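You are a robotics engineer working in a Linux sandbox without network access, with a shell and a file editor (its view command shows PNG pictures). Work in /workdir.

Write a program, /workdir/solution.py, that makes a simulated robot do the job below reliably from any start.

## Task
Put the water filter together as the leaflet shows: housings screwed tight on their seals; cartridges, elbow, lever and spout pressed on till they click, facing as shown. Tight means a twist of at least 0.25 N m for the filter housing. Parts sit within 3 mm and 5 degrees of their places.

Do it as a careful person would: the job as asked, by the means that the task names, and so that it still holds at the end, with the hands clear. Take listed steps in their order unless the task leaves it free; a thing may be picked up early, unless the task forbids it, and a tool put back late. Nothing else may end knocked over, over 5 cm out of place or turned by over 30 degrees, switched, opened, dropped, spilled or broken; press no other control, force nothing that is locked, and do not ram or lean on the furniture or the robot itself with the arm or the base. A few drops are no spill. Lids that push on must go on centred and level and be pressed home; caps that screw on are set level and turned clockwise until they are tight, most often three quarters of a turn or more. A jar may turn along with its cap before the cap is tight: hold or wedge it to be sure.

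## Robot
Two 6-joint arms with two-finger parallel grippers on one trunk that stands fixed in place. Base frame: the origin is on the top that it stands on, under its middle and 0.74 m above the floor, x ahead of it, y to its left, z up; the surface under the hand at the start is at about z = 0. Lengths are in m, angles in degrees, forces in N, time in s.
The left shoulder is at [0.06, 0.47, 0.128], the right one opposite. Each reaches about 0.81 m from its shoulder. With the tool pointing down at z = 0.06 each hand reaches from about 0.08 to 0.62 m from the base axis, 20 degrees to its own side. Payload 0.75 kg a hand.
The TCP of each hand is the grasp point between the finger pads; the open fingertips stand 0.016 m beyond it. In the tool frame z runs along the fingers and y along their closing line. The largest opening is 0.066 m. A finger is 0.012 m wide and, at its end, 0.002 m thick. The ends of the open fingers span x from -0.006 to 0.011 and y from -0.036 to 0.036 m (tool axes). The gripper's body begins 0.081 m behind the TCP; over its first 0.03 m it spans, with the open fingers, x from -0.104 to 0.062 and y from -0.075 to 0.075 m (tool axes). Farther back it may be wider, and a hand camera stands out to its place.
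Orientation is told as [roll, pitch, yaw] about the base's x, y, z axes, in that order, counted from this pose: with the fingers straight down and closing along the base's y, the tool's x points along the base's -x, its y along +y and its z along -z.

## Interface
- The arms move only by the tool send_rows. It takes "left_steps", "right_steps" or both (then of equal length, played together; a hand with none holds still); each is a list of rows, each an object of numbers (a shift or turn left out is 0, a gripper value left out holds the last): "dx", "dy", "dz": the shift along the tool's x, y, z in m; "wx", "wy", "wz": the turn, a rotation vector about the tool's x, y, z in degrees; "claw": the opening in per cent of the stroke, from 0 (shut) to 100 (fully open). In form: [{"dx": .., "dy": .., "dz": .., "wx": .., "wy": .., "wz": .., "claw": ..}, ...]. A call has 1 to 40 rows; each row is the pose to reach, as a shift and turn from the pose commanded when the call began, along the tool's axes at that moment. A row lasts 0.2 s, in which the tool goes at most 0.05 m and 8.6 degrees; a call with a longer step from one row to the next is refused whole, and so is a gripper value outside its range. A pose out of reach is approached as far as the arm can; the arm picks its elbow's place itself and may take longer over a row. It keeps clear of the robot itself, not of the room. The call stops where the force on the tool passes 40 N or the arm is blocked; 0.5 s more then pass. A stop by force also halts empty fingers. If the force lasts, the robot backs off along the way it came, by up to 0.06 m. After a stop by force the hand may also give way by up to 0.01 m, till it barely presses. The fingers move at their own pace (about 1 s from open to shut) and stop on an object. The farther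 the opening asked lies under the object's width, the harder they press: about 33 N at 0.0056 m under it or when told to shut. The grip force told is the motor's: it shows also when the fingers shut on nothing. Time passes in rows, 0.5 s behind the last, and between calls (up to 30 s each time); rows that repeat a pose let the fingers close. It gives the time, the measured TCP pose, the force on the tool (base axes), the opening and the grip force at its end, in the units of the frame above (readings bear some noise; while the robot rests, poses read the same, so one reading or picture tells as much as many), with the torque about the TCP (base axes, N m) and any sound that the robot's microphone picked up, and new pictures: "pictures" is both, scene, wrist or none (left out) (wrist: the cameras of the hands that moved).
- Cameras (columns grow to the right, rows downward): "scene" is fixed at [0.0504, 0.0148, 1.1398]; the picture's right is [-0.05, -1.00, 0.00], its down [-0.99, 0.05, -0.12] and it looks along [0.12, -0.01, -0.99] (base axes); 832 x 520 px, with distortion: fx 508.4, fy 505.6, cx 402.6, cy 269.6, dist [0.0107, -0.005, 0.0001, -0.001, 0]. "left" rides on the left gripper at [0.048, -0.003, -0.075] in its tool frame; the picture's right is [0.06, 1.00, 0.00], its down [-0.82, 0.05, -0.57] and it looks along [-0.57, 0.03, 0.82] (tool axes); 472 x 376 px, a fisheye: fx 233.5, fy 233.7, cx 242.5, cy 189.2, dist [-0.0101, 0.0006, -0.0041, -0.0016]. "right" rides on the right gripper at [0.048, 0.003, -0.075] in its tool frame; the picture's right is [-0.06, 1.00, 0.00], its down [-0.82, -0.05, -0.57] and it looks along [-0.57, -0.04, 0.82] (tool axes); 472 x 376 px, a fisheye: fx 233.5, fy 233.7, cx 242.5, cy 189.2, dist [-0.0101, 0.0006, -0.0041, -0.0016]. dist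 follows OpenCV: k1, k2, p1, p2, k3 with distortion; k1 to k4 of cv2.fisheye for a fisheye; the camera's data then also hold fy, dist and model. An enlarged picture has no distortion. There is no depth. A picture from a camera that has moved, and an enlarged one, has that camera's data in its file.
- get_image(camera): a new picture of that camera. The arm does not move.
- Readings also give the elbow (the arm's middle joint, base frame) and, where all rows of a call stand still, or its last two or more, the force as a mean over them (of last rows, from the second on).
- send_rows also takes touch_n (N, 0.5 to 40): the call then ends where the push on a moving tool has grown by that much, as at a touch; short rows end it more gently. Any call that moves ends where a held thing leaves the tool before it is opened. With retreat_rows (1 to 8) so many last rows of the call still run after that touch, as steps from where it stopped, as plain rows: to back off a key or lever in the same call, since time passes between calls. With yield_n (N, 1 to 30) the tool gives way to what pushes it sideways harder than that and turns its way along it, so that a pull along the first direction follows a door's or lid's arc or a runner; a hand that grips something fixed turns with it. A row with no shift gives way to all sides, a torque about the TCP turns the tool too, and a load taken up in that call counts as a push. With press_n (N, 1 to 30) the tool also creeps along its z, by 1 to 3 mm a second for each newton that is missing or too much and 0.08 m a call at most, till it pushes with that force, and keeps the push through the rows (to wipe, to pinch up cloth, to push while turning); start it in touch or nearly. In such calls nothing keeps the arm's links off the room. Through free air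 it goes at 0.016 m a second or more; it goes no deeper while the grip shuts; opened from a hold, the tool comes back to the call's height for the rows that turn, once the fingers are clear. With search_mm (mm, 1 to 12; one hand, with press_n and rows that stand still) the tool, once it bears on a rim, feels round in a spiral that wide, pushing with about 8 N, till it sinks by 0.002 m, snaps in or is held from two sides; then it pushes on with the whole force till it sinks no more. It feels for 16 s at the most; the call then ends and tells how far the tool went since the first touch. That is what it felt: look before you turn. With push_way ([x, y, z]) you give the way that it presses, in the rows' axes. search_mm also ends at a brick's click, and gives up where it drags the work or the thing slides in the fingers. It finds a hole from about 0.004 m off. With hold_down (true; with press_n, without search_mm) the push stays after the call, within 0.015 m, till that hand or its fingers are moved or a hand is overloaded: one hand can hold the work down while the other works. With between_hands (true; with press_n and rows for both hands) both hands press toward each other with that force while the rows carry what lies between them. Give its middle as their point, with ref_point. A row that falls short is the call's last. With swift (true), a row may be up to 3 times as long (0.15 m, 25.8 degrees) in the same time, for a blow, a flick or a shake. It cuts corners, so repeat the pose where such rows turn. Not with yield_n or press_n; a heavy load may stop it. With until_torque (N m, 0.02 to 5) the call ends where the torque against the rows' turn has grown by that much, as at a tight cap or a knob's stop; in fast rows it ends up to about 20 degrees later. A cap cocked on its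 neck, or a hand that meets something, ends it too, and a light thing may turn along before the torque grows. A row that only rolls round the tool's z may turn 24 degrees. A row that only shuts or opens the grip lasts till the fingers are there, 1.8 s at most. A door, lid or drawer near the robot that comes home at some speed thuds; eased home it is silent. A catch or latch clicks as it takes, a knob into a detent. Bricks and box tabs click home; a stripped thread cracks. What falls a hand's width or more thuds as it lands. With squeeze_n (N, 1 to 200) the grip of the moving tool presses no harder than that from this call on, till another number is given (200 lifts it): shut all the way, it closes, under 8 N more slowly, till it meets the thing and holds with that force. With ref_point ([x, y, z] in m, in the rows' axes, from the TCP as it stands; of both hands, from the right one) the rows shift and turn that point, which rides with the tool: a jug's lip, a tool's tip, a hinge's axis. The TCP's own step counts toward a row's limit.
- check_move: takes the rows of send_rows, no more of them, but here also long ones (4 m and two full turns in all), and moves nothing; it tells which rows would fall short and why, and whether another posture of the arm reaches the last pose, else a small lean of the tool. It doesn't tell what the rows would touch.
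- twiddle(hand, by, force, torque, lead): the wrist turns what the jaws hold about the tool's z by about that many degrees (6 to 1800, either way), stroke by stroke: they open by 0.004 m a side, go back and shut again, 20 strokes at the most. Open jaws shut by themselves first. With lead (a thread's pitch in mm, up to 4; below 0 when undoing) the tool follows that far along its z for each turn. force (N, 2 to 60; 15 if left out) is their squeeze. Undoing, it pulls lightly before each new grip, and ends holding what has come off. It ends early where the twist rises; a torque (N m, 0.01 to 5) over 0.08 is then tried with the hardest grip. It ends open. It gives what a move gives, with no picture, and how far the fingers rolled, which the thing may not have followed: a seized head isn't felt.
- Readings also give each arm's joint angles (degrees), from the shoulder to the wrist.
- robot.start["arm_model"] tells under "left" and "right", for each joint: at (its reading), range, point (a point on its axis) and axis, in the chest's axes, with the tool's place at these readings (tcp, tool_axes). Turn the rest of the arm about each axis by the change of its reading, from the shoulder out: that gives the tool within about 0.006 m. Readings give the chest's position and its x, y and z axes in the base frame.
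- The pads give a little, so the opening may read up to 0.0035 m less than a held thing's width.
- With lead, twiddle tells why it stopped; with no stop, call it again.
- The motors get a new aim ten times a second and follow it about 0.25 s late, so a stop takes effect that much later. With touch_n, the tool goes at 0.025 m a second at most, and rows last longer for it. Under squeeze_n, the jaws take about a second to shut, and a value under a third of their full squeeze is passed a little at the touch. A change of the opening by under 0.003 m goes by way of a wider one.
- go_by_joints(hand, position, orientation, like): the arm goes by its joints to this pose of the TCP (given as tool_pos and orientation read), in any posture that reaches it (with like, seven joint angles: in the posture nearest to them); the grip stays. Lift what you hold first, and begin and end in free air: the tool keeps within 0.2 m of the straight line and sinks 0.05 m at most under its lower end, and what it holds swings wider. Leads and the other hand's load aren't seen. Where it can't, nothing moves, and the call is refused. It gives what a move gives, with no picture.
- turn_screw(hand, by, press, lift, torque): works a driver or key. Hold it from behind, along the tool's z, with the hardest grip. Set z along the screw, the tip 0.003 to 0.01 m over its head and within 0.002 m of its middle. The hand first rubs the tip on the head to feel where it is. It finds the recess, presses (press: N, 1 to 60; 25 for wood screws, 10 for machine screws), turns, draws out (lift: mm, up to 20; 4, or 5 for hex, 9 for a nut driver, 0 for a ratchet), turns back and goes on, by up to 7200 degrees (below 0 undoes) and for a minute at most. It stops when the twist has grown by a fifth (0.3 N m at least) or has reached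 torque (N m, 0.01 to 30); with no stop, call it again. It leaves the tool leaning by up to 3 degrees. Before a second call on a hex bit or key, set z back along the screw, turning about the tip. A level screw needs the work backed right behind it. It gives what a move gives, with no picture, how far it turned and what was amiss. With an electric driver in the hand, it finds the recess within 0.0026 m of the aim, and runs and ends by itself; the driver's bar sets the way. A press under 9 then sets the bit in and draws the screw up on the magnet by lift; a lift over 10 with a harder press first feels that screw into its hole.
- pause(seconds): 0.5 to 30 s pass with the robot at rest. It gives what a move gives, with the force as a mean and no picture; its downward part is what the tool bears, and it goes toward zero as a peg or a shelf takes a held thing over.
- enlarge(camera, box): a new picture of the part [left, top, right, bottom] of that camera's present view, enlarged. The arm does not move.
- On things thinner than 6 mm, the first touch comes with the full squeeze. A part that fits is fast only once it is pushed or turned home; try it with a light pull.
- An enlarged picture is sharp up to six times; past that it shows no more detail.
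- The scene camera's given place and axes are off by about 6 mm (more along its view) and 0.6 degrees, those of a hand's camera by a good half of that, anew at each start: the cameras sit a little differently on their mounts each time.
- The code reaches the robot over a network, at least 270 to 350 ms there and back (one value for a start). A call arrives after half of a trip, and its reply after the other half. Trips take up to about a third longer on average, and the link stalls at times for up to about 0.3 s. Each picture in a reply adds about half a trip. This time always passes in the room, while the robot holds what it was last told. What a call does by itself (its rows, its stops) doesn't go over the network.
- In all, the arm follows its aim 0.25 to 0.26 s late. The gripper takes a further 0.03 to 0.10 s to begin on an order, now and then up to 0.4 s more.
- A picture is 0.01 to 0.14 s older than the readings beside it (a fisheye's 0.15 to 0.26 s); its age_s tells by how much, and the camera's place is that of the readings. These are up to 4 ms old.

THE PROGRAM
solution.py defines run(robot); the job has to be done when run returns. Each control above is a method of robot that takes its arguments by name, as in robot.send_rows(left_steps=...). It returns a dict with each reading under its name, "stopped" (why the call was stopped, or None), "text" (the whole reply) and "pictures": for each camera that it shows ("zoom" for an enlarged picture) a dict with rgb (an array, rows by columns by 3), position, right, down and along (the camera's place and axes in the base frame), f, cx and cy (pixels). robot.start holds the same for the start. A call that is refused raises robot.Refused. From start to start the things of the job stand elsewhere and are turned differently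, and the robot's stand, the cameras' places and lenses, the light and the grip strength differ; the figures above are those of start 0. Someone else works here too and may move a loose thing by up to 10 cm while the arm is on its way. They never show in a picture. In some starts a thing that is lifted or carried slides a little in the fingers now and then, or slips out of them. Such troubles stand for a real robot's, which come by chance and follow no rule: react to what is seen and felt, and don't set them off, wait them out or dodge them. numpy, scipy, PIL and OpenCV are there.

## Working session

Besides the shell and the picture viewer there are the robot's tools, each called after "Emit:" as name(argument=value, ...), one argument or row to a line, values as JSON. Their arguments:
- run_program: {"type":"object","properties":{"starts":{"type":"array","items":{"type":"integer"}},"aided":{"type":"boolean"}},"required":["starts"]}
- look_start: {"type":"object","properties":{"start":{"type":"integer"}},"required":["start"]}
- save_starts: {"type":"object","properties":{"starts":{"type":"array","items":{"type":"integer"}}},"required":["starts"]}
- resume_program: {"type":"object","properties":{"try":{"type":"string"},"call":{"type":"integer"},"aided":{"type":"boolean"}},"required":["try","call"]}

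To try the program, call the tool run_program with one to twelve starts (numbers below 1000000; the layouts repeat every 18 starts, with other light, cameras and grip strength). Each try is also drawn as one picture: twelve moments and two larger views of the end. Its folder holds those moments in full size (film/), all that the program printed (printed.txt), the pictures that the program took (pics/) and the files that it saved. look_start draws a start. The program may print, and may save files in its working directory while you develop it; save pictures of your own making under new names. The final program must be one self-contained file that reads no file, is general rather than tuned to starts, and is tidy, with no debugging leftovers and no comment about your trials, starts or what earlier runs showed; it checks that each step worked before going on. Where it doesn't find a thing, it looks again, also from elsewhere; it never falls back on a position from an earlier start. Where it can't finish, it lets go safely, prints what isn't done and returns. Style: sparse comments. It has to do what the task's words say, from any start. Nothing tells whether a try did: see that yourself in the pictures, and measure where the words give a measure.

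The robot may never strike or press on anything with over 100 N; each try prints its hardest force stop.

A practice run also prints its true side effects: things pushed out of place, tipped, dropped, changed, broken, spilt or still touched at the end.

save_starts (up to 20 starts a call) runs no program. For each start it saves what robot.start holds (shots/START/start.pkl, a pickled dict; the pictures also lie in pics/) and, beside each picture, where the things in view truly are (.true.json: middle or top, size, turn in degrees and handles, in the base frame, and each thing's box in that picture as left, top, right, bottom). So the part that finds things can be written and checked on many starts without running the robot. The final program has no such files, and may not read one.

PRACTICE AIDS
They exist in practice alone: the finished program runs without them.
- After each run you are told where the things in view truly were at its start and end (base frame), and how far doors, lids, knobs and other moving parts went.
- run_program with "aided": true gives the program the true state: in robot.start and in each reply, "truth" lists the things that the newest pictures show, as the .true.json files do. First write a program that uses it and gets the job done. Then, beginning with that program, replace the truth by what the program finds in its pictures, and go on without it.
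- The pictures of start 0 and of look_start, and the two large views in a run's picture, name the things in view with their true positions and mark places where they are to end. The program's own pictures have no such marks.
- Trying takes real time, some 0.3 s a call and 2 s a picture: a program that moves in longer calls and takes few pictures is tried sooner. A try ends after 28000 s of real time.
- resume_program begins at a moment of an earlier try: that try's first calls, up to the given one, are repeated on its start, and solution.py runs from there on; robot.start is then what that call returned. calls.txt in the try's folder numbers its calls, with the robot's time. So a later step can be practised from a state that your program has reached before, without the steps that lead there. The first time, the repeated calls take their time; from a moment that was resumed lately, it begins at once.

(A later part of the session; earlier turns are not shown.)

View /workdir/tmp/a.png

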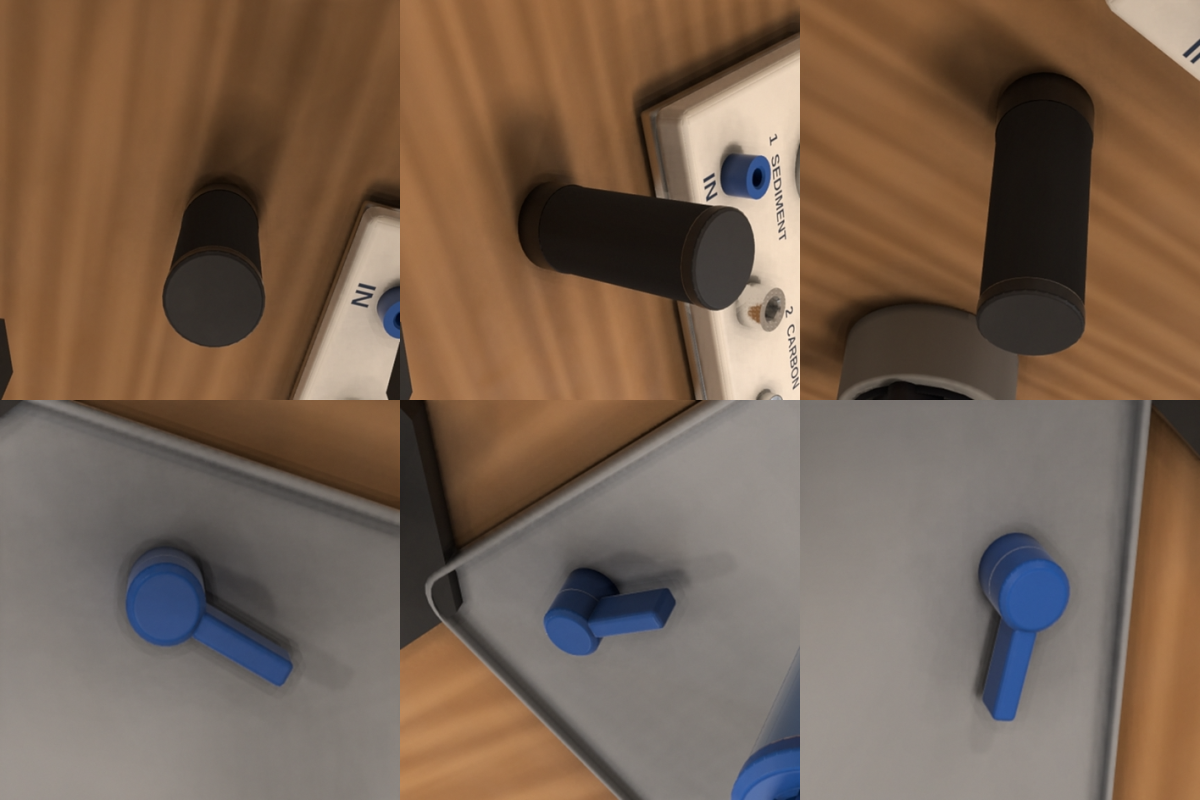

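```bash
cd /workdir && ls && wc -l src/*.py && cat build.sh show.sh && cat src/kin.py src/cam.py src/solid.py
```

```text
__pycache__
build.sh
dev.py
ft.py
fv.py
mont.py
old
pics
replay.py
runs
shots
show.sh
solution.py
src
start0
sub.py
t1.py
t10.py
t2.py
t20.py
t21.py
t22.py
t3.py
t4.py
t5.py
t6.py
t7.py
t8.py
t9.py
tmp
   219 src/arm.py
    75 src/calib.py
    37 src/cam.py
    54 src/devlib.py
    30 src/exp.py
     6 src/exp1.py
     4 src/exp2.py
    25 src/fake.py
   311 src/find.py
   147 src/fit.py
    63 src/grasp.py
   396 src/job.py
   166 src/kin.py
    84 src/parts.py
    92 src/plan.py
   100 src/solid.py
   172 src/world.py
  1981 total
#!/bin/bash
# usage: build.sh extra modules
cd /workdir/src; out=/workdir/solution.py; : > $out
for m in kin cam solid parts fit calib arm grasp world plan find job "$@"; do [ -f $m.py ] && cat $m.py >> $out; done
python -m py_compile $out && wc -l $out
#!/bin/bash
grep -v 'send_rows {} head pan, tilt: \[[-0-9., ]*\]$' /workdir/runs/$1/dev.txt | sed 's/head pan, tilt: \[[-0-9., ]*\] | //; s/head pan, tilt: \[[-0-9., ]*\]//; s/, '"'push_way'"': \[[^]]*\]//; s/np\.float64//g; s/np\.//g; s/, /,/g'
"""Puts the water filter together: seals, elbow, lever, cartridges, housings and spout."""
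import re
from functools import lru_cache

import cv2
import numpy as np
from scipy.linalg import block_diag
from scipy.sparse.csgraph import dijkstra
from scipy.spatial import ConvexHull
from scipy.spatial.transform import Rotation

X, Y, Z = np.eye(3)


# ---- Geometry

def unit(v):
    return v / (np.linalg.norm(v, axis=-1, keepdims=True) + 1e-12)


def ramp(x, lo, hi):
    return np.clip((x - lo) / (hi - lo), 0, 1)


def rot(v):
    return Rotation.from_rotvec(v).as_matrix()


def rotvec(R):
    return Rotation.from_matrix(R).as_rotvec()


def spin(axis, angle):
    i, j = (axis + 1) % 3, (axis + 2) % 3
    R = np.zeros(np.shape(angle) + (3, 3))
    R[..., axis, axis] = 1
    R[..., i, i] = R[..., j, j] = np.cos(angle)
    R[..., j, i], R[..., i, j] = np.sin(angle), -np.sin(angle)
    return R


def rx(degrees):
    return spin(0, np.radians(degrees))


def ry(degrees):
    return spin(1, np.radians(degrees))


def rz(degrees):
    return spin(2, np.radians(degrees))


def pose(R=np.eye(3), p=(0, 0, 0)):
    T = np.zeros(np.broadcast_shapes(np.shape(R)[:-2], np.shape(p)[:-1]) + (4, 4))
    T[..., :3, :3], T[..., :3, 3], T[..., 3, 3] = R, p, 1
    return T


def inv(T):
    return np.linalg.inv(T)


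def apply(T, p):
    return np.asarray(p) @ T[:3, :3].T + T[:3, 3]


def raised(T, height):
    return pose(p=np.multiply.outer(height, Z)) @ T


def backed(T, distance):
    return T @ pose(p=np.multiply.outer(distance, -Z))


def nudged(T, x, about):
    R = rot(x[3:])
    return pose(R @ T[:3, :3], about + x[:3] + R @ (T[:3, 3] - about))


def gap(T, start, about):
    """The shift of a point, and the turn about it, that lead from start to T."""
    return np.r_[apply(T @ inv(start), about) - about, rotvec(T[:3, :3] @ start[:3, :3].T)]


def heading(v):
    return np.degrees(np.arctan2(v[1], v[0]))


def angle_between(a, b):
    return np.degrees(np.arccos(np.clip(np.sum(unit(a) * unit(b), -1), -1, 1)))


def spread(shift, turn, R=np.eye(3), arm=np.zeros(3)):
    """Covariance of a pose from its deviations (m, degrees) along the axes R, at the end of an arm from the pivot."""
    A = np.kron(np.eye(2), R) * np.r_[np.broadcast_to(shift, 3), np.radians(np.broadcast_to(turn, 3))]
    A[:3] += np.cross(A[3:].T, arm).T
    return A @ A.T


# ---- Arm kinematics

SHOULDER = {'left': np.array([0.06, 0.47, 0.128]), 'right': np.array([0.06, -0.47, 0.128])}
LINKS = ((2, (0, 0, 0)), (1, (0.06, 0, 0.3)), (1, (0, 0, 0.3)), (2, (0, 0, 0)), (1, (0, 0, 0.2)), (2, (0, 0, 0)))
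LIMITS = np.array([[-130, -95, 26, -162, -80, -166], [130, 63, 165, 162, 118, 166]])
DOWN = np.diag([-1.0, 1, -1])
STROKE = 0.066


def chain(side, q):
    """The frames of the six joints; the last one is the tool's."""
    R, p, frames = np.eye(3), SHOULDER[side], []
    for k, (axis, link) in enumerate(LINKS):
        R = R @ spin(axis, q[..., k])
        frames.append(pose(R, p))
        p = p + R @ link
    return frames


def tool_at(side, q):
    return chain(side, q)[-1]


def jacobian(side, q, about):
    frames = np.array(chain(side, q))
    axes = np.array([F[:3, axis] for F, (axis, _) in zip(frames, LINKS)])
    return np.c_[np.cross(axes, about - frames[:, :3, 3]), axes].T


def postures(side, T):
    """Joint angles for tool poses, with the wrist bent down and bent up; NaN out of reach."""
    w = T[..., :3, 3] - 0.2 * T[..., :3, 2] - SHOULDER[side]
    r, upper, kink = np.hypot(w[..., 0], w[..., 1]), np.hypot(0.06, 0.3), np.arctan2(0.06, 0.3)
    cos = (r * r + w[..., 2] ** 2 - upper ** 2 - 0.09) / (0.6 * upper)
    bend = np.arccos(np.where(np.abs(cos) < 1, cos, np.nan))
    waist = np.arctan2(w[..., 1], w[..., 0])
    shoulder = np.arctan2(r, w[..., 2]) - np.arctan2(0.3 * np.sin(bend), upper + 0.3 * np.cos(bend)) - kink
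    W = np.swapaxes(spin(2, waist) @ spin(1, shoulder + bend + kink), -1, -2) @ T[..., :3, :3]
    return np.stack([np.stack([waist, shoulder, bend + kink, np.arctan2(s * W[..., 1, 2], s * W[..., 0, 2]),
                               s * np.arccos(np.clip(W[..., 2, 2], -1, 1)),
                               np.arctan2(s * W[..., 2, 1], -s * W[..., 2, 0])], -1) for s in (1, -1)])


def posture_near(side, T, like):
    q = like + (postures(side, T) - like + np.pi) % (2 * np.pi) - np.pi
    far = np.abs(q - like).sum(-1)
    return np.where((far[1] < far[0])[..., None], q[1], q[0])


def strain(q):
    """A cost that grows toward the joints' limits and is infinite beyond them."""
    d = np.degrees(q)
    room = np.minimum(d - LIMITS[0], LIMITS[1] - d)
    room[..., 4] = np.minimum(room[..., 4], np.maximum(98 - d[..., 4], 120 - np.abs(d[..., 5])))
    return np.where(room.min(-1) > 0, np.sum(ramp(room, 22, 0) ** 2, -1), np.inf)


def straight(side, q, T, about=None):
    """Joint angles along the straight way from q to the tool pose T."""
    start = tool_at(side, q)
    about = start[:3, 3] if about is None else about
    way, path = gap(T, start, about), [q]
    steps = int(max(np.linalg.norm(way[:3]) / 0.008, np.linalg.norm(way[3:]) / 0.06)) + 1
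    for k in range(1, steps + 1):
        path.append(posture_near(side, nudged(start, way * k / steps, about), path[-1]))


# ---- Cameras

class View:
    """A picture in balanced colours, with the pose of its camera."""

    def __init__(self, picture, gain, reading, scale=1.0):
        self.rgb, self.side, self.reading = picture['rgb'], reading.side, reading
        if scale < 1:
            self.rgb = cv2.resize(self.rgb, None, fx=scale, fy=scale, interpolation=cv2.INTER_AREA)
        self.image = self.rgb.astype(np.float32) * np.float32(gain)
        self.f, self.fy = scale * picture['f'], scale * picture.get('fy', picture['f'])
        self.centre = scale * (np.array([picture['cx'], picture['cy']]) + 0.5) - 0.5
        self.fisheye, self.k = picture.get('model') == 'fisheye', picture.get('dist')
        U, _, V = np.linalg.svd(np.c_[picture['right'], picture['down'], picture['along']])
        self.T = self.told = pose(U @ V, picture['position'])
        self.blockers = []

    def project(self, p):
        c, k = (np.asarray(p) - self.T[:3, 3]) @ self.T[:3, :3], self.k
        if self.fisheye:
            r = np.hypot(c[..., 0], c[..., 1]) + 1e-12
            a = np.minimum(np.arctan2(r, c[..., 2]), 1.45)
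            s = a * (1 + a ** 2 * (k[0] + a ** 2 * (k[1] + a ** 2 * (k[2] + a ** 2 * k[3])))) / r
        else:
            s = 1 / np.maximum(c[..., 2], 1e-4)
        return c[..., :2] * s[..., None] * [self.f, self.fy] + self.centre

    def slopes(self, p):
        """How the pixels of points change with their x, y and z."""
        return np.stack([self.project(p + d) - self.project(p) for d in 1e-5 * np.eye(3)], -1) * 1e5

    def shows(self, uv, margin=3):
        h, w = self.rgb.shape[:2]
        inside = np.all((uv > margin) & (uv < np.array([w, h]) - 1 - margin), -1)
        return inside & (np.linalg.norm(uv - self.centre, axis=-1) < 1.02 * self.f) if self.fisheye else inside


# ---- Models

class Solid:
    """A convex piece of a model, from corners in mm. One without a colour has no outline to fit."""

    def __init__(self, corners, colour=None):
        p = np.asarray(corners, float) / 1000
        hull = ConvexHull(p)
        eq, self.colour = hull.equations, colour
        face, k = np.divmod(np.arange(3 * len(eq)), 3)
        other = hull.neighbors.ravel()
        keep = (face < other) & (np.sum(eq[face, :3] * eq[other, :3], 1) < 1 - 1e-7)
        face, other, k = face[keep], other[keep], k[keep]
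        self.a, self.b = p[hull.simplices[face, (k + 1) % 3]], p[hull.simplices[face, (k + 2) % 3]]
        self.sides = eq[face], eq[other]
        self.planes = eq[np.unique(np.round(eq, 6) + 0.0, axis=0, return_index=True)[1]]
        self.corners = p[hull.vertices]
        self.middle, self.half = (p.min(0) + p.max(0)) / 2, np.ptp(p, axis=0) / 2
        self.radius = np.linalg.norm(p - self.middle, axis=1).max()

    def hit(self, eye, rays):
        depth = np.full(len(rays), np.inf)
        to = self.middle - eye
        near = np.flatnonzero(to @ to - (rays @ to) ** 2 < self.radius ** 2)
        if len(near):
            slope = rays[near] @ self.planes[:, :3].T
            t = -(self.planes[:, :3] @ eye + self.planes[:, 3]) / (slope + 1e-15)
            enter, leave = np.where(slope < 0, t, 0).max(1), np.where(slope < 0, np.inf, t).min(1)
            depth[near] = np.where((enter < leave) & (enter > 0), enter, np.inf)
        return depth

    def outline(self, eye, step):
        """Points, tangents and outward directions of the silhouette."""
        front, back = (side[:, :3] @ eye + side[:, 3] > 0 for side in self.sides)
        a, b = self.a[front != back], self.b[front != back]
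        length = np.linalg.norm(b - a, axis=1)
        ends = np.cumsum(length)
        s = np.arange(0.5 * step, length.sum() - 1e-9, step)
        i = np.searchsorted(ends, s)
        along = (b - a)[i] / length[i, None]
        p = b[i] - along * (ends[i] - s)[:, None]
        out = unit(np.cross(along, p - eye))
        return p, along, out * np.sign(np.sum(out * (p - self.middle), 1))[:, None]


class Model:
    def __init__(self, *solids):
        self.solids = solids
        self.corners = p = np.vstack([s.corners for s in solids])
        self.middle, self.half = (p.min(0) + p.max(0)) / 2, np.ptp(p, axis=0) / 2
        self.radius = np.linalg.norm(p - self.middle, axis=1).max()


def turned(profile, colour=None, at=(0, 0, 0), R=np.eye(3)):
    """A solid of revolution from (radius, height) pairs."""
    a = np.arange(28) * 2 * np.pi / 28
    p = np.vstack([np.c_[1.004 * r * np.cos(a), 1.004 * r * np.sin(a), h + 0 * a] for r, h in profile])
    return Solid(p @ R.T + at, colour)


def block(lo, hi, colour=None, fillet=0.0):
    signs = np.array([(i, j, k) for i in (-1, 1) for j in (-1, 1) for k in (-1, 1)])
    core = np.where(signs < 0, lo, hi) - signs * fillet
    fan = unit(np.array([v for v in np.ndindex(3, 3, 3) if max(v) == 2], float))
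    return Solid(np.vstack([c + fillet * fan * s for c, s in zip(core, signs)]), colour)


def swept(sections, colour):
    return [Solid(np.vstack(pair), colour) for pair in zip(sections[:-1], sections[1:])]


def cast(scene, eye, rays):
    """Depth and colour of the first solid that each ray meets, and its number; scene: [(model, pose)]."""
    depth, first, colours = np.full(len(rays), np.inf), np.full(len(rays), -1), []
    for model, T in scene:
        e, r = (eye - T[:3, 3]) @ T[:3, :3], rays @ T[:3, :3]
        to = model.middle - e
        if np.any(to @ to - np.maximum(r @ to, 0) ** 2 < model.radius ** 2):
            for solid in model.solids:
                d = solid.hit(e, r)
                first[d < depth] = len(colours)
                depth = np.minimum(d, depth)
                colours.append(solid.colour or '')
    return depth, np.array(colours + [''])[first], first


def distances(points, scene, cap):
    """Distance from points to the nearest solid, where it is under cap."""
    best = np.array(cap, float)
    for model, T in scene:
        p = (points - T[:3, 3]) @ T[:3, :3]
        near = np.flatnonzero((np.abs(p - model.middle) - model.half).max(1) < best)
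        for solid in model.solids if len(near) else ():
            box = np.linalg.norm(np.maximum(np.abs(p[near] - solid.middle) - solid.half, 0), axis=1)
            i, box = near[box < best[near]], box[box < best[near]]
            d = (p[i] @ solid.planes[:, :3].T + solid.planes[:, 3]).max(1)
            best[i] = np.minimum(best[i], np.where(box > 0, np.maximum(d, box), d))
    return best
```

```bash
cd /workdir && cat src/parts.py src/fit.py
```

```text
def base_model():
    necks = [solid for x in (-50, 50) for solid in (turned([(24.7, 32), (24.7, 46), (23, 48)], 'white top', (x, 30, 0)),
                                                    turned([(4.7, 48), (4.7, 58), (3.7, 60)], 'blue', (x, 30, 0)))]
    top = [(sx * (104 + r * np.cos(a)), sy * (69 + r * np.sin(a)), z) for sx in (-1, 1) for sy in (-1, 1)
           for a in np.radians([0, 30, 60, 90]) for r, z in ((0.1, 32), (2, 31.65), (3.9, 30.6), (5.2, 29))]
    return Model(Solid(top, 'white top'), block([-110, -75, 10.5], [110, 75, 31.9], 'white', 6), *necks,
                 turned([(9.6, 32), (9.6, 48)], 'blue', (-72, -47, 0)),
                 turned([(11, 32), (11, 48)], None, (0, -47, 0)),
                 turned([(10, 32), (10, 38)], None, (72, -47, 0)),
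                 turned([(3.3, 38), (3.3, 48), (2.1, 50)], 'brass', (72, -47, 0)))


def cartridge_model(colour):
    return Model(turned([(19, 0), (19, 13.5)], colour), turned([(18.6, 13.5), (18.6, 94)], colour),
                 turned([(19, 94), (19, 98.7), (17.7, 100)], colour))


def spout_model():
    ring = rz(np.arange(0, 360, 30)) @ [5.05, 0, 0]
    bend = [(ring + [0, 30, 0]) @ rx(a).T + [0, -30, 130] for a in range(0, 181, 18)]
    return Model(turned([(5, 0), (6, 1.5), (6, 14)], 'chrome'), turned([(10.5, 14), (10.5, 42), (6.5, 50)], 'chrome'),
                 *swept([ring + [0, 0, 50], *bend, bend[-1] - [0, 0, 17]], 'chrome'))


def tray_model():
    rim = [np.array([[r, 0, z] for r in (12, 16) for z in (0, 10)]) @ rz(a + b).T + rz(a) @ [119, 119, 0]
           for a in range(0, 360, 90) for b in (0, 45, 90)]
    return Model(block([-128, -128, 0], [128, 128, 4], 'grey'), *swept(rim + rim[:1], 'grey'))


@lru_cache(8)
def hand_model(width):
    solids = [block([-27, -77, -112], [27, 77, -81]), block([-28, -25, -230], [28, 25, -112]),
              block([-104, -25, -160], [-25, 25, -108])]
    for s in (-1, 1):
        tip = [(x, y, 16) for x in (-2, 8.4) for y in (0, 0.5)]
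        middle = [(x, y, -30) for x in (-15.7, 18.2) for y in (3.2, 18.8)]
        root = [(x, y, z) for x, z in ((-24, -50), (-24, -81), (33, -45), (33, -81)) for y in (3.2, 28)]
        solids += [Solid((np.array(corners) + [0, 500 * width, 0]) * [1, s, 1], colour)
                   for corners, colour in ((tip + middle, 'black'), (middle + root, None))]
    return Model(*solids)


MODELS = {
    'base': base_model(),
    'seal': Model(*swept([np.array([[r, 0, z] for r in (25.55, 29.6) for z in (0, 3.5)]) @ rz(a).T
                          for a in range(0, 361, 15)], 'red')),
    'elbow': Model(turned([(3.1, 0), (4, 1.3), (4, 14)], 'ivory'), turned([(8, 14), (8, 38), (5, 42)], 'ivory'),
                   turned([(7.5, 0), (7.5, 22)], 'ivory', (0, 0, 32), ry(-90)),
                   turned([(6, 22), (6, 26)], 'blue', (0, 0, 32), ry(-90))),
    'lever': Model(turned([(11, 0), (11, 21), (9.5, 23)], 'glossy'), block([-3.7, -40, 8.6], [3.7, -5, 22], 'glossy', 1.2)),
    'sediment': cartridge_model('ivory'),
    'carbon': cartridge_model('black'),
    'housing': Model(turned([(29, 0), (29, 16)], 'glossy'), turned([(28, 16), (28, 122)]),
                     turned([(28.9, 122), (28.9, 125.5), (25.5, 129)], 'blue'),
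                     turned([(19.7, 129), (19.7, 142), (17.7, 144)], 'blue')),
    'spout': spout_model(),
    'tray': tray_model(),
    'rails': Model(*[block([x - 4, -110, 4], [x + 4, -40, 13], 'grey') for x in (-66, -44, 44, 66)],
                   turned([(10, 4), (10, 20)], 'grey', (0, 96, 0))),
    'leaflet': Model(Solid([(x, y, z + d) for x in (-210, 210) for y, z in ((-97.5, 0), (54, 262)) for d in (0, 2)], 'white'),
                     Solid([(x, y, z) for x in (-205, 205) for y, z in ((-90, 0), (56, 255), (97, 0))])),
}


def resting(kind, *turns):
    return [pose(R, -(MODELS[kind].corners @ R.T)[:, 2].min() * Z) for R in turns]


# The ways in which a part may be laid on the table, and all the ways in which a thing may be found.
RESTS = {kind: [pose()] for kind in MODELS} | {
    'elbow': resting('elbow', rx(90), rx(-90)),
    'lever': resting('lever', np.eye(3), rx(10) @ ry(90), rx(10) @ ry(-90)),
    'spout': resting('spout', ry(92) @ rz(-2), ry(-92) @ rz(2))}
POSES = RESTS | {kind: RESTS[kind] + resting(kind, R) for kind, R in (
    ('lever', rx(180)), ('sediment', rx(90)), ('carbon', rx(90)), ('housing', rx(90)), ('spout', rx(2)))}
BASE_MARKS = np.array([(x, y, 0.033) for x in (-0.105, 0, 0.105) for y in (-0.07, 0, 0.07) if x or y])
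FOREARM = Model(block([-28, -28, -40], [28, 28, 330]))
UPPER_ARM = Model(Solid([(x + a, y, z) for a, z in ((0, -40), (40, 330)) for x in (-35, 45) for y in (-50, 50)]))
ROBOT_STAND = Model(turned([(55, 0), (55, 25)]), turned([(25, 0), (25, 1100)]),
                    *[solid for y in (-470, 470) for solid in (turned([(125, 0), (125, 22)], None, (60, y, 0)),
                                                               turned([(70, 0), (70, 160)], None, (60, y, 0)))])


# ---- Fitting models to pictures

def tones(rgb):
    """Log brightness and two log colour ratios of balanced colours."""
    l = np.log(rgb + 10.0)
    return (l[..., 0] + l[..., 1] + l[..., 2]) / 3, l[..., 0] - l[..., 1], l[..., 2] - l[..., 1]


def looks(colour, rgb):
    """How well balanced colours fit a material, 0 to 1."""
    y, a, b = tones(rgb)
    if colour == 'blue':
        return ramp(b - a, 0.25, 0.65)
    if colour == 'glossy':
        return ramp(b, 0.02, 0.16)
    if colour == 'red':
        return ramp(a + 0.5 * b, 0.35, 0.7) * ramp(a, 0.3, 0.6)
    if colour == 'wood':
        return ramp(a - b, 0.28, 0.42) * ramp(a + 0.5 * b, 0.4, 0.25) * ramp(b, -0.08, -0.18)
    if colour == 'brass':
        return ramp(b, -0.3, -0.6)
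    plain = ramp(np.abs(a - b), 0.42, 0.24)
    if colour in ('white', 'ivory'):
        return plain * ramp(y, 4.1, 4.7)
    if colour == 'black':
        return plain * ramp(y, 4.45, 4.1)
    if colour == 'grey':
        return plain * ramp(y, 3.7, 4.2)
    return np.ones_like(y)


def akin(a, b):
    return np.any([np.isin(a, kin) & np.isin(b, kin) for kin in (('white', 'ivory'), ('blue', 'glossy'))], 0) | (a == b)


def balance(rgb, before=None):
    """Gains that bring the table's wood to a standard colour."""
    pixels = rgb[::3, ::3].reshape(-1, 3).astype(float)
    y, a, b = tones(pixels)
    wood = pixels[(a - b > 0.5) & (a + 0.5 * b < 0.3) & (b < -0.2) & (b > -0.7) & (y > 3.9)]
    if len(wood) < 0.04 * len(pixels):
        return np.array([0.95, 1.03, 1.13]) if before is None else before
    return np.array([128, 97, 70]) / np.median(wood, 0)


def silhouette(model, T, eye, f, others=()):
    """A model's visible outline: points, tangents, outward directions, and the colours on both sides."""
    e, found = apply(inv(T), eye), []
    for n, s in enumerate(model.solids):
        if s.colour:
            p, along, out = s.outline(e, max(0.0008, 3 * max(np.linalg.norm(s.middle - e), s.radius) / f))
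            found.append((apply(T, p), along @ T[:3, :3].T, out @ T[:3, :3].T, np.full(len(p), n)))
    p, along, out, own = map(np.concatenate, zip(*found))
    far = np.linalg.norm(p - eye, axis=1)
    side = out * np.maximum(0.0003, 1.2 * far / f)[:, None]
    depth, colour, first = (x.reshape(2, -1) for x in cast([(model, T), *others], eye, unit(np.vstack([p - side, p + side]) - eye)))
    keep = (first[0] == own) & (depth[1] > far + np.where(colour[0] == colour[1], 0.005, -0.002))
    colour[colour == 'white top'] = 'white'
    return p[keep], along[keep], out[keep], *colour[:, keep]


def contour(view, model, T, others=()):
    """The outline in a view: points, their pixels and normals, and the colours on both sides."""
    p, along, out, inner, outer = silhouette(model, T, view.T[:3, 3], view.f, [*others, *view.blockers])
    uv = view.project(p)
    normal = unit(view.project(p + along * 1e-4) - uv)[:, ::-1] * [-1, 1]
    normal *= np.sign(np.sum(normal * (view.project(p + out * 1e-4) - uv), 1))[:, None]
    keep = view.shows(uv)
    return p[keep], uv[keep], normal[keep], inner[keep], outer[keep]


def edges(view, uv, normal, inner, outer, reach):
    """The four likeliest places of each outline point along its normal, with their merits."""
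    s = np.arange(-reach - 3, reach + 13)
    at = (uv[:, None] + normal[:, None] * s[:, None]).astype(np.float32)
    side = (normal[:, None, ::-1] * [0.8, -0.8]).astype(np.float32)
    line = sum(cv2.remap(view.image, at + d, None, cv2.INTER_LINEAR, borderMode=cv2.BORDER_REPLICATE) for d in (side, -side)) / 2
    within, beyond = (line[:, :-4] + line[:, 1:-3]) / 2, (line[:, 3:-1] + line[:, 4:]) / 2
    dy, da, db = (q - p for p, q in zip(tones(within), tones(beyond)))
    contrast = dy ** 2 + 2 * da ** 2 + 2 * db ** 2
    merit = contrast / (contrast + np.array([{'chrome': 0.07, 'ivory': 0.11}.get(c, 0.2) for c in inner])[:, None] ** 2)
    for c in set(inner):
        i = inner == c
        like, alone = looks(c, line[i]), ~akin(inner[i], outer[i])[:, None]
        merit[i] *= 0.03 + np.maximum(like[:, :-4], like[:, 1:-3])
        if c in ('blue', 'glossy', 'red', 'black'):
            merit[i] *= 1 - 0.9 * like[:, 4:] * alone
        elif c == 'white':
            merit[i] *= 1 - 0.8 * like[:, 4:] * ramp(dy[i], -0.2, 0)
        elif c == 'chrome':
            merit[i] *= 0.05 + 1 / (1 + sum(np.roll(contrast[i], -k, 1) for k in range(4, 10)) / 0.04)
    i = (outer == 'white') & (inner != 'white')
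    merit[i] *= 0.1 + looks('white', line[i, 4:])
    slope = np.linalg.norm(line[:, 3:-1] - line[:, 1:-3], axis=2)
    a, b, c = slope[:, :-2], slope[:, 1:-1], slope[:, 2:]
    merit = merit[:, 1:-1] * ((b >= a) & (b > c) & (s[3:-3] <= reach)) * view.shows(at[:, 3:-3])
    place = s[3:-3] + 0.5 * (a - c) / np.minimum(a - 2 * b + c, -1e-6)
    best = np.argsort(-merit, 1)[:, :4]
    return np.take_along_axis(place * (merit > 0), best, 1), np.take_along_axis(merit, best, 1)


def settle(J, crease, place, merit, prior, pull, reach, swell):
    """Robust solution of the linearised edge fit, narrowing from reach to a pixel; the outline may swell a little."""
    x, scale = np.zeros(7), np.linalg.norm(J[:, :3], axis=1)
    blur, J = np.hypot(0.45, np.where(crease, 0.0012, 0.00025) * scale), np.c_[J, scale * ~crease]
    prior, pull = block_diag(prior, swell ** -2), np.r_[pull, 0]
    for width in np.geomspace(reach / 2, max(0.6, reach / 8), 9):
        miss = place - (J @ x)[:, None]
        w = merit * np.exp(-0.5 * (miss / np.maximum(width, 1.3 * blur)[:, None]) ** 2)
        w *= (min(1.0, 40 / len(J)) / np.maximum(blur, width / 3) ** 2 / (w.sum(1) + 0.12))[:, None]
        H = (J * w.sum(1)[:, None]).T @ J
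        x = np.linalg.solve(H + prior, J.T @ (w * place).sum(1) + pull)
    miss = (place - (J @ x)[:, None]) / (2.2 * blur[:, None])
    H = H[:6, :6] - np.outer(H[6, :6], H[6, :6]) / (H + prior)[6, 6]
    global SWELL; SWELL = x[6]  #dev
    return x[:6], H, np.minimum(1, 1.5 * merit * np.exp(-0.5 * miss ** 2)).max(1)


class Fit:
    """A model's pose refined on the edges in some views; doubt is the covariance of the expected pose."""

    def __init__(self, views, model, expected, doubt, others=(), start=None):
        T, prior, info, reach = expected if start is None else start, np.linalg.inv(doubt), 0, None
        for passes in range(6):
            about, found = apply(T, model.middle), []
            for view in views:
                p, uv, normal, inner, outer = contour(view, model, T, others)
                if len(p) > 3:
                    G = np.einsum('ni,nij->nj', normal, view.slopes(p))
                    found.append((np.c_[G, np.cross(p - about, G)], view, uv, normal, inner, outer))
            if not found:
                self.score, self.count = 0.0, 0
                break
            J = np.vstack([row[0] for row in found])
            reach = (reach + 1) // 2 if reach else int(np.clip(2.5 * np.sqrt(np.sum(J @ doubt * J, 1).max()), 6, 40))
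            rows = [(row[4] == row[5], *edges(*row[1:], max(reach, 4))) for row in found]
            x, info, support = settle(J, *map(np.concatenate, zip(*rows)), prior, prior @ gap(expected, T, about),
                                      max(reach, 4), 0.0004 if model.solids[0].colour == 'chrome' else 0.0001)
            weight = np.concatenate([np.where(akin(*row[4:]), 0.15, 1) for row in found])
            T, self.score, self.count = nudged(T, x, about), np.average(support, weights=weight), weight.sum()
            if reach <= 5 and passes:
                break
        self.T, self.doubt = T, np.linalg.inv(prior + info)
        self.miss = gap(T, expected, apply(expected, model.middle))
        self.surprise = self.miss @ prior @ self.miss
```

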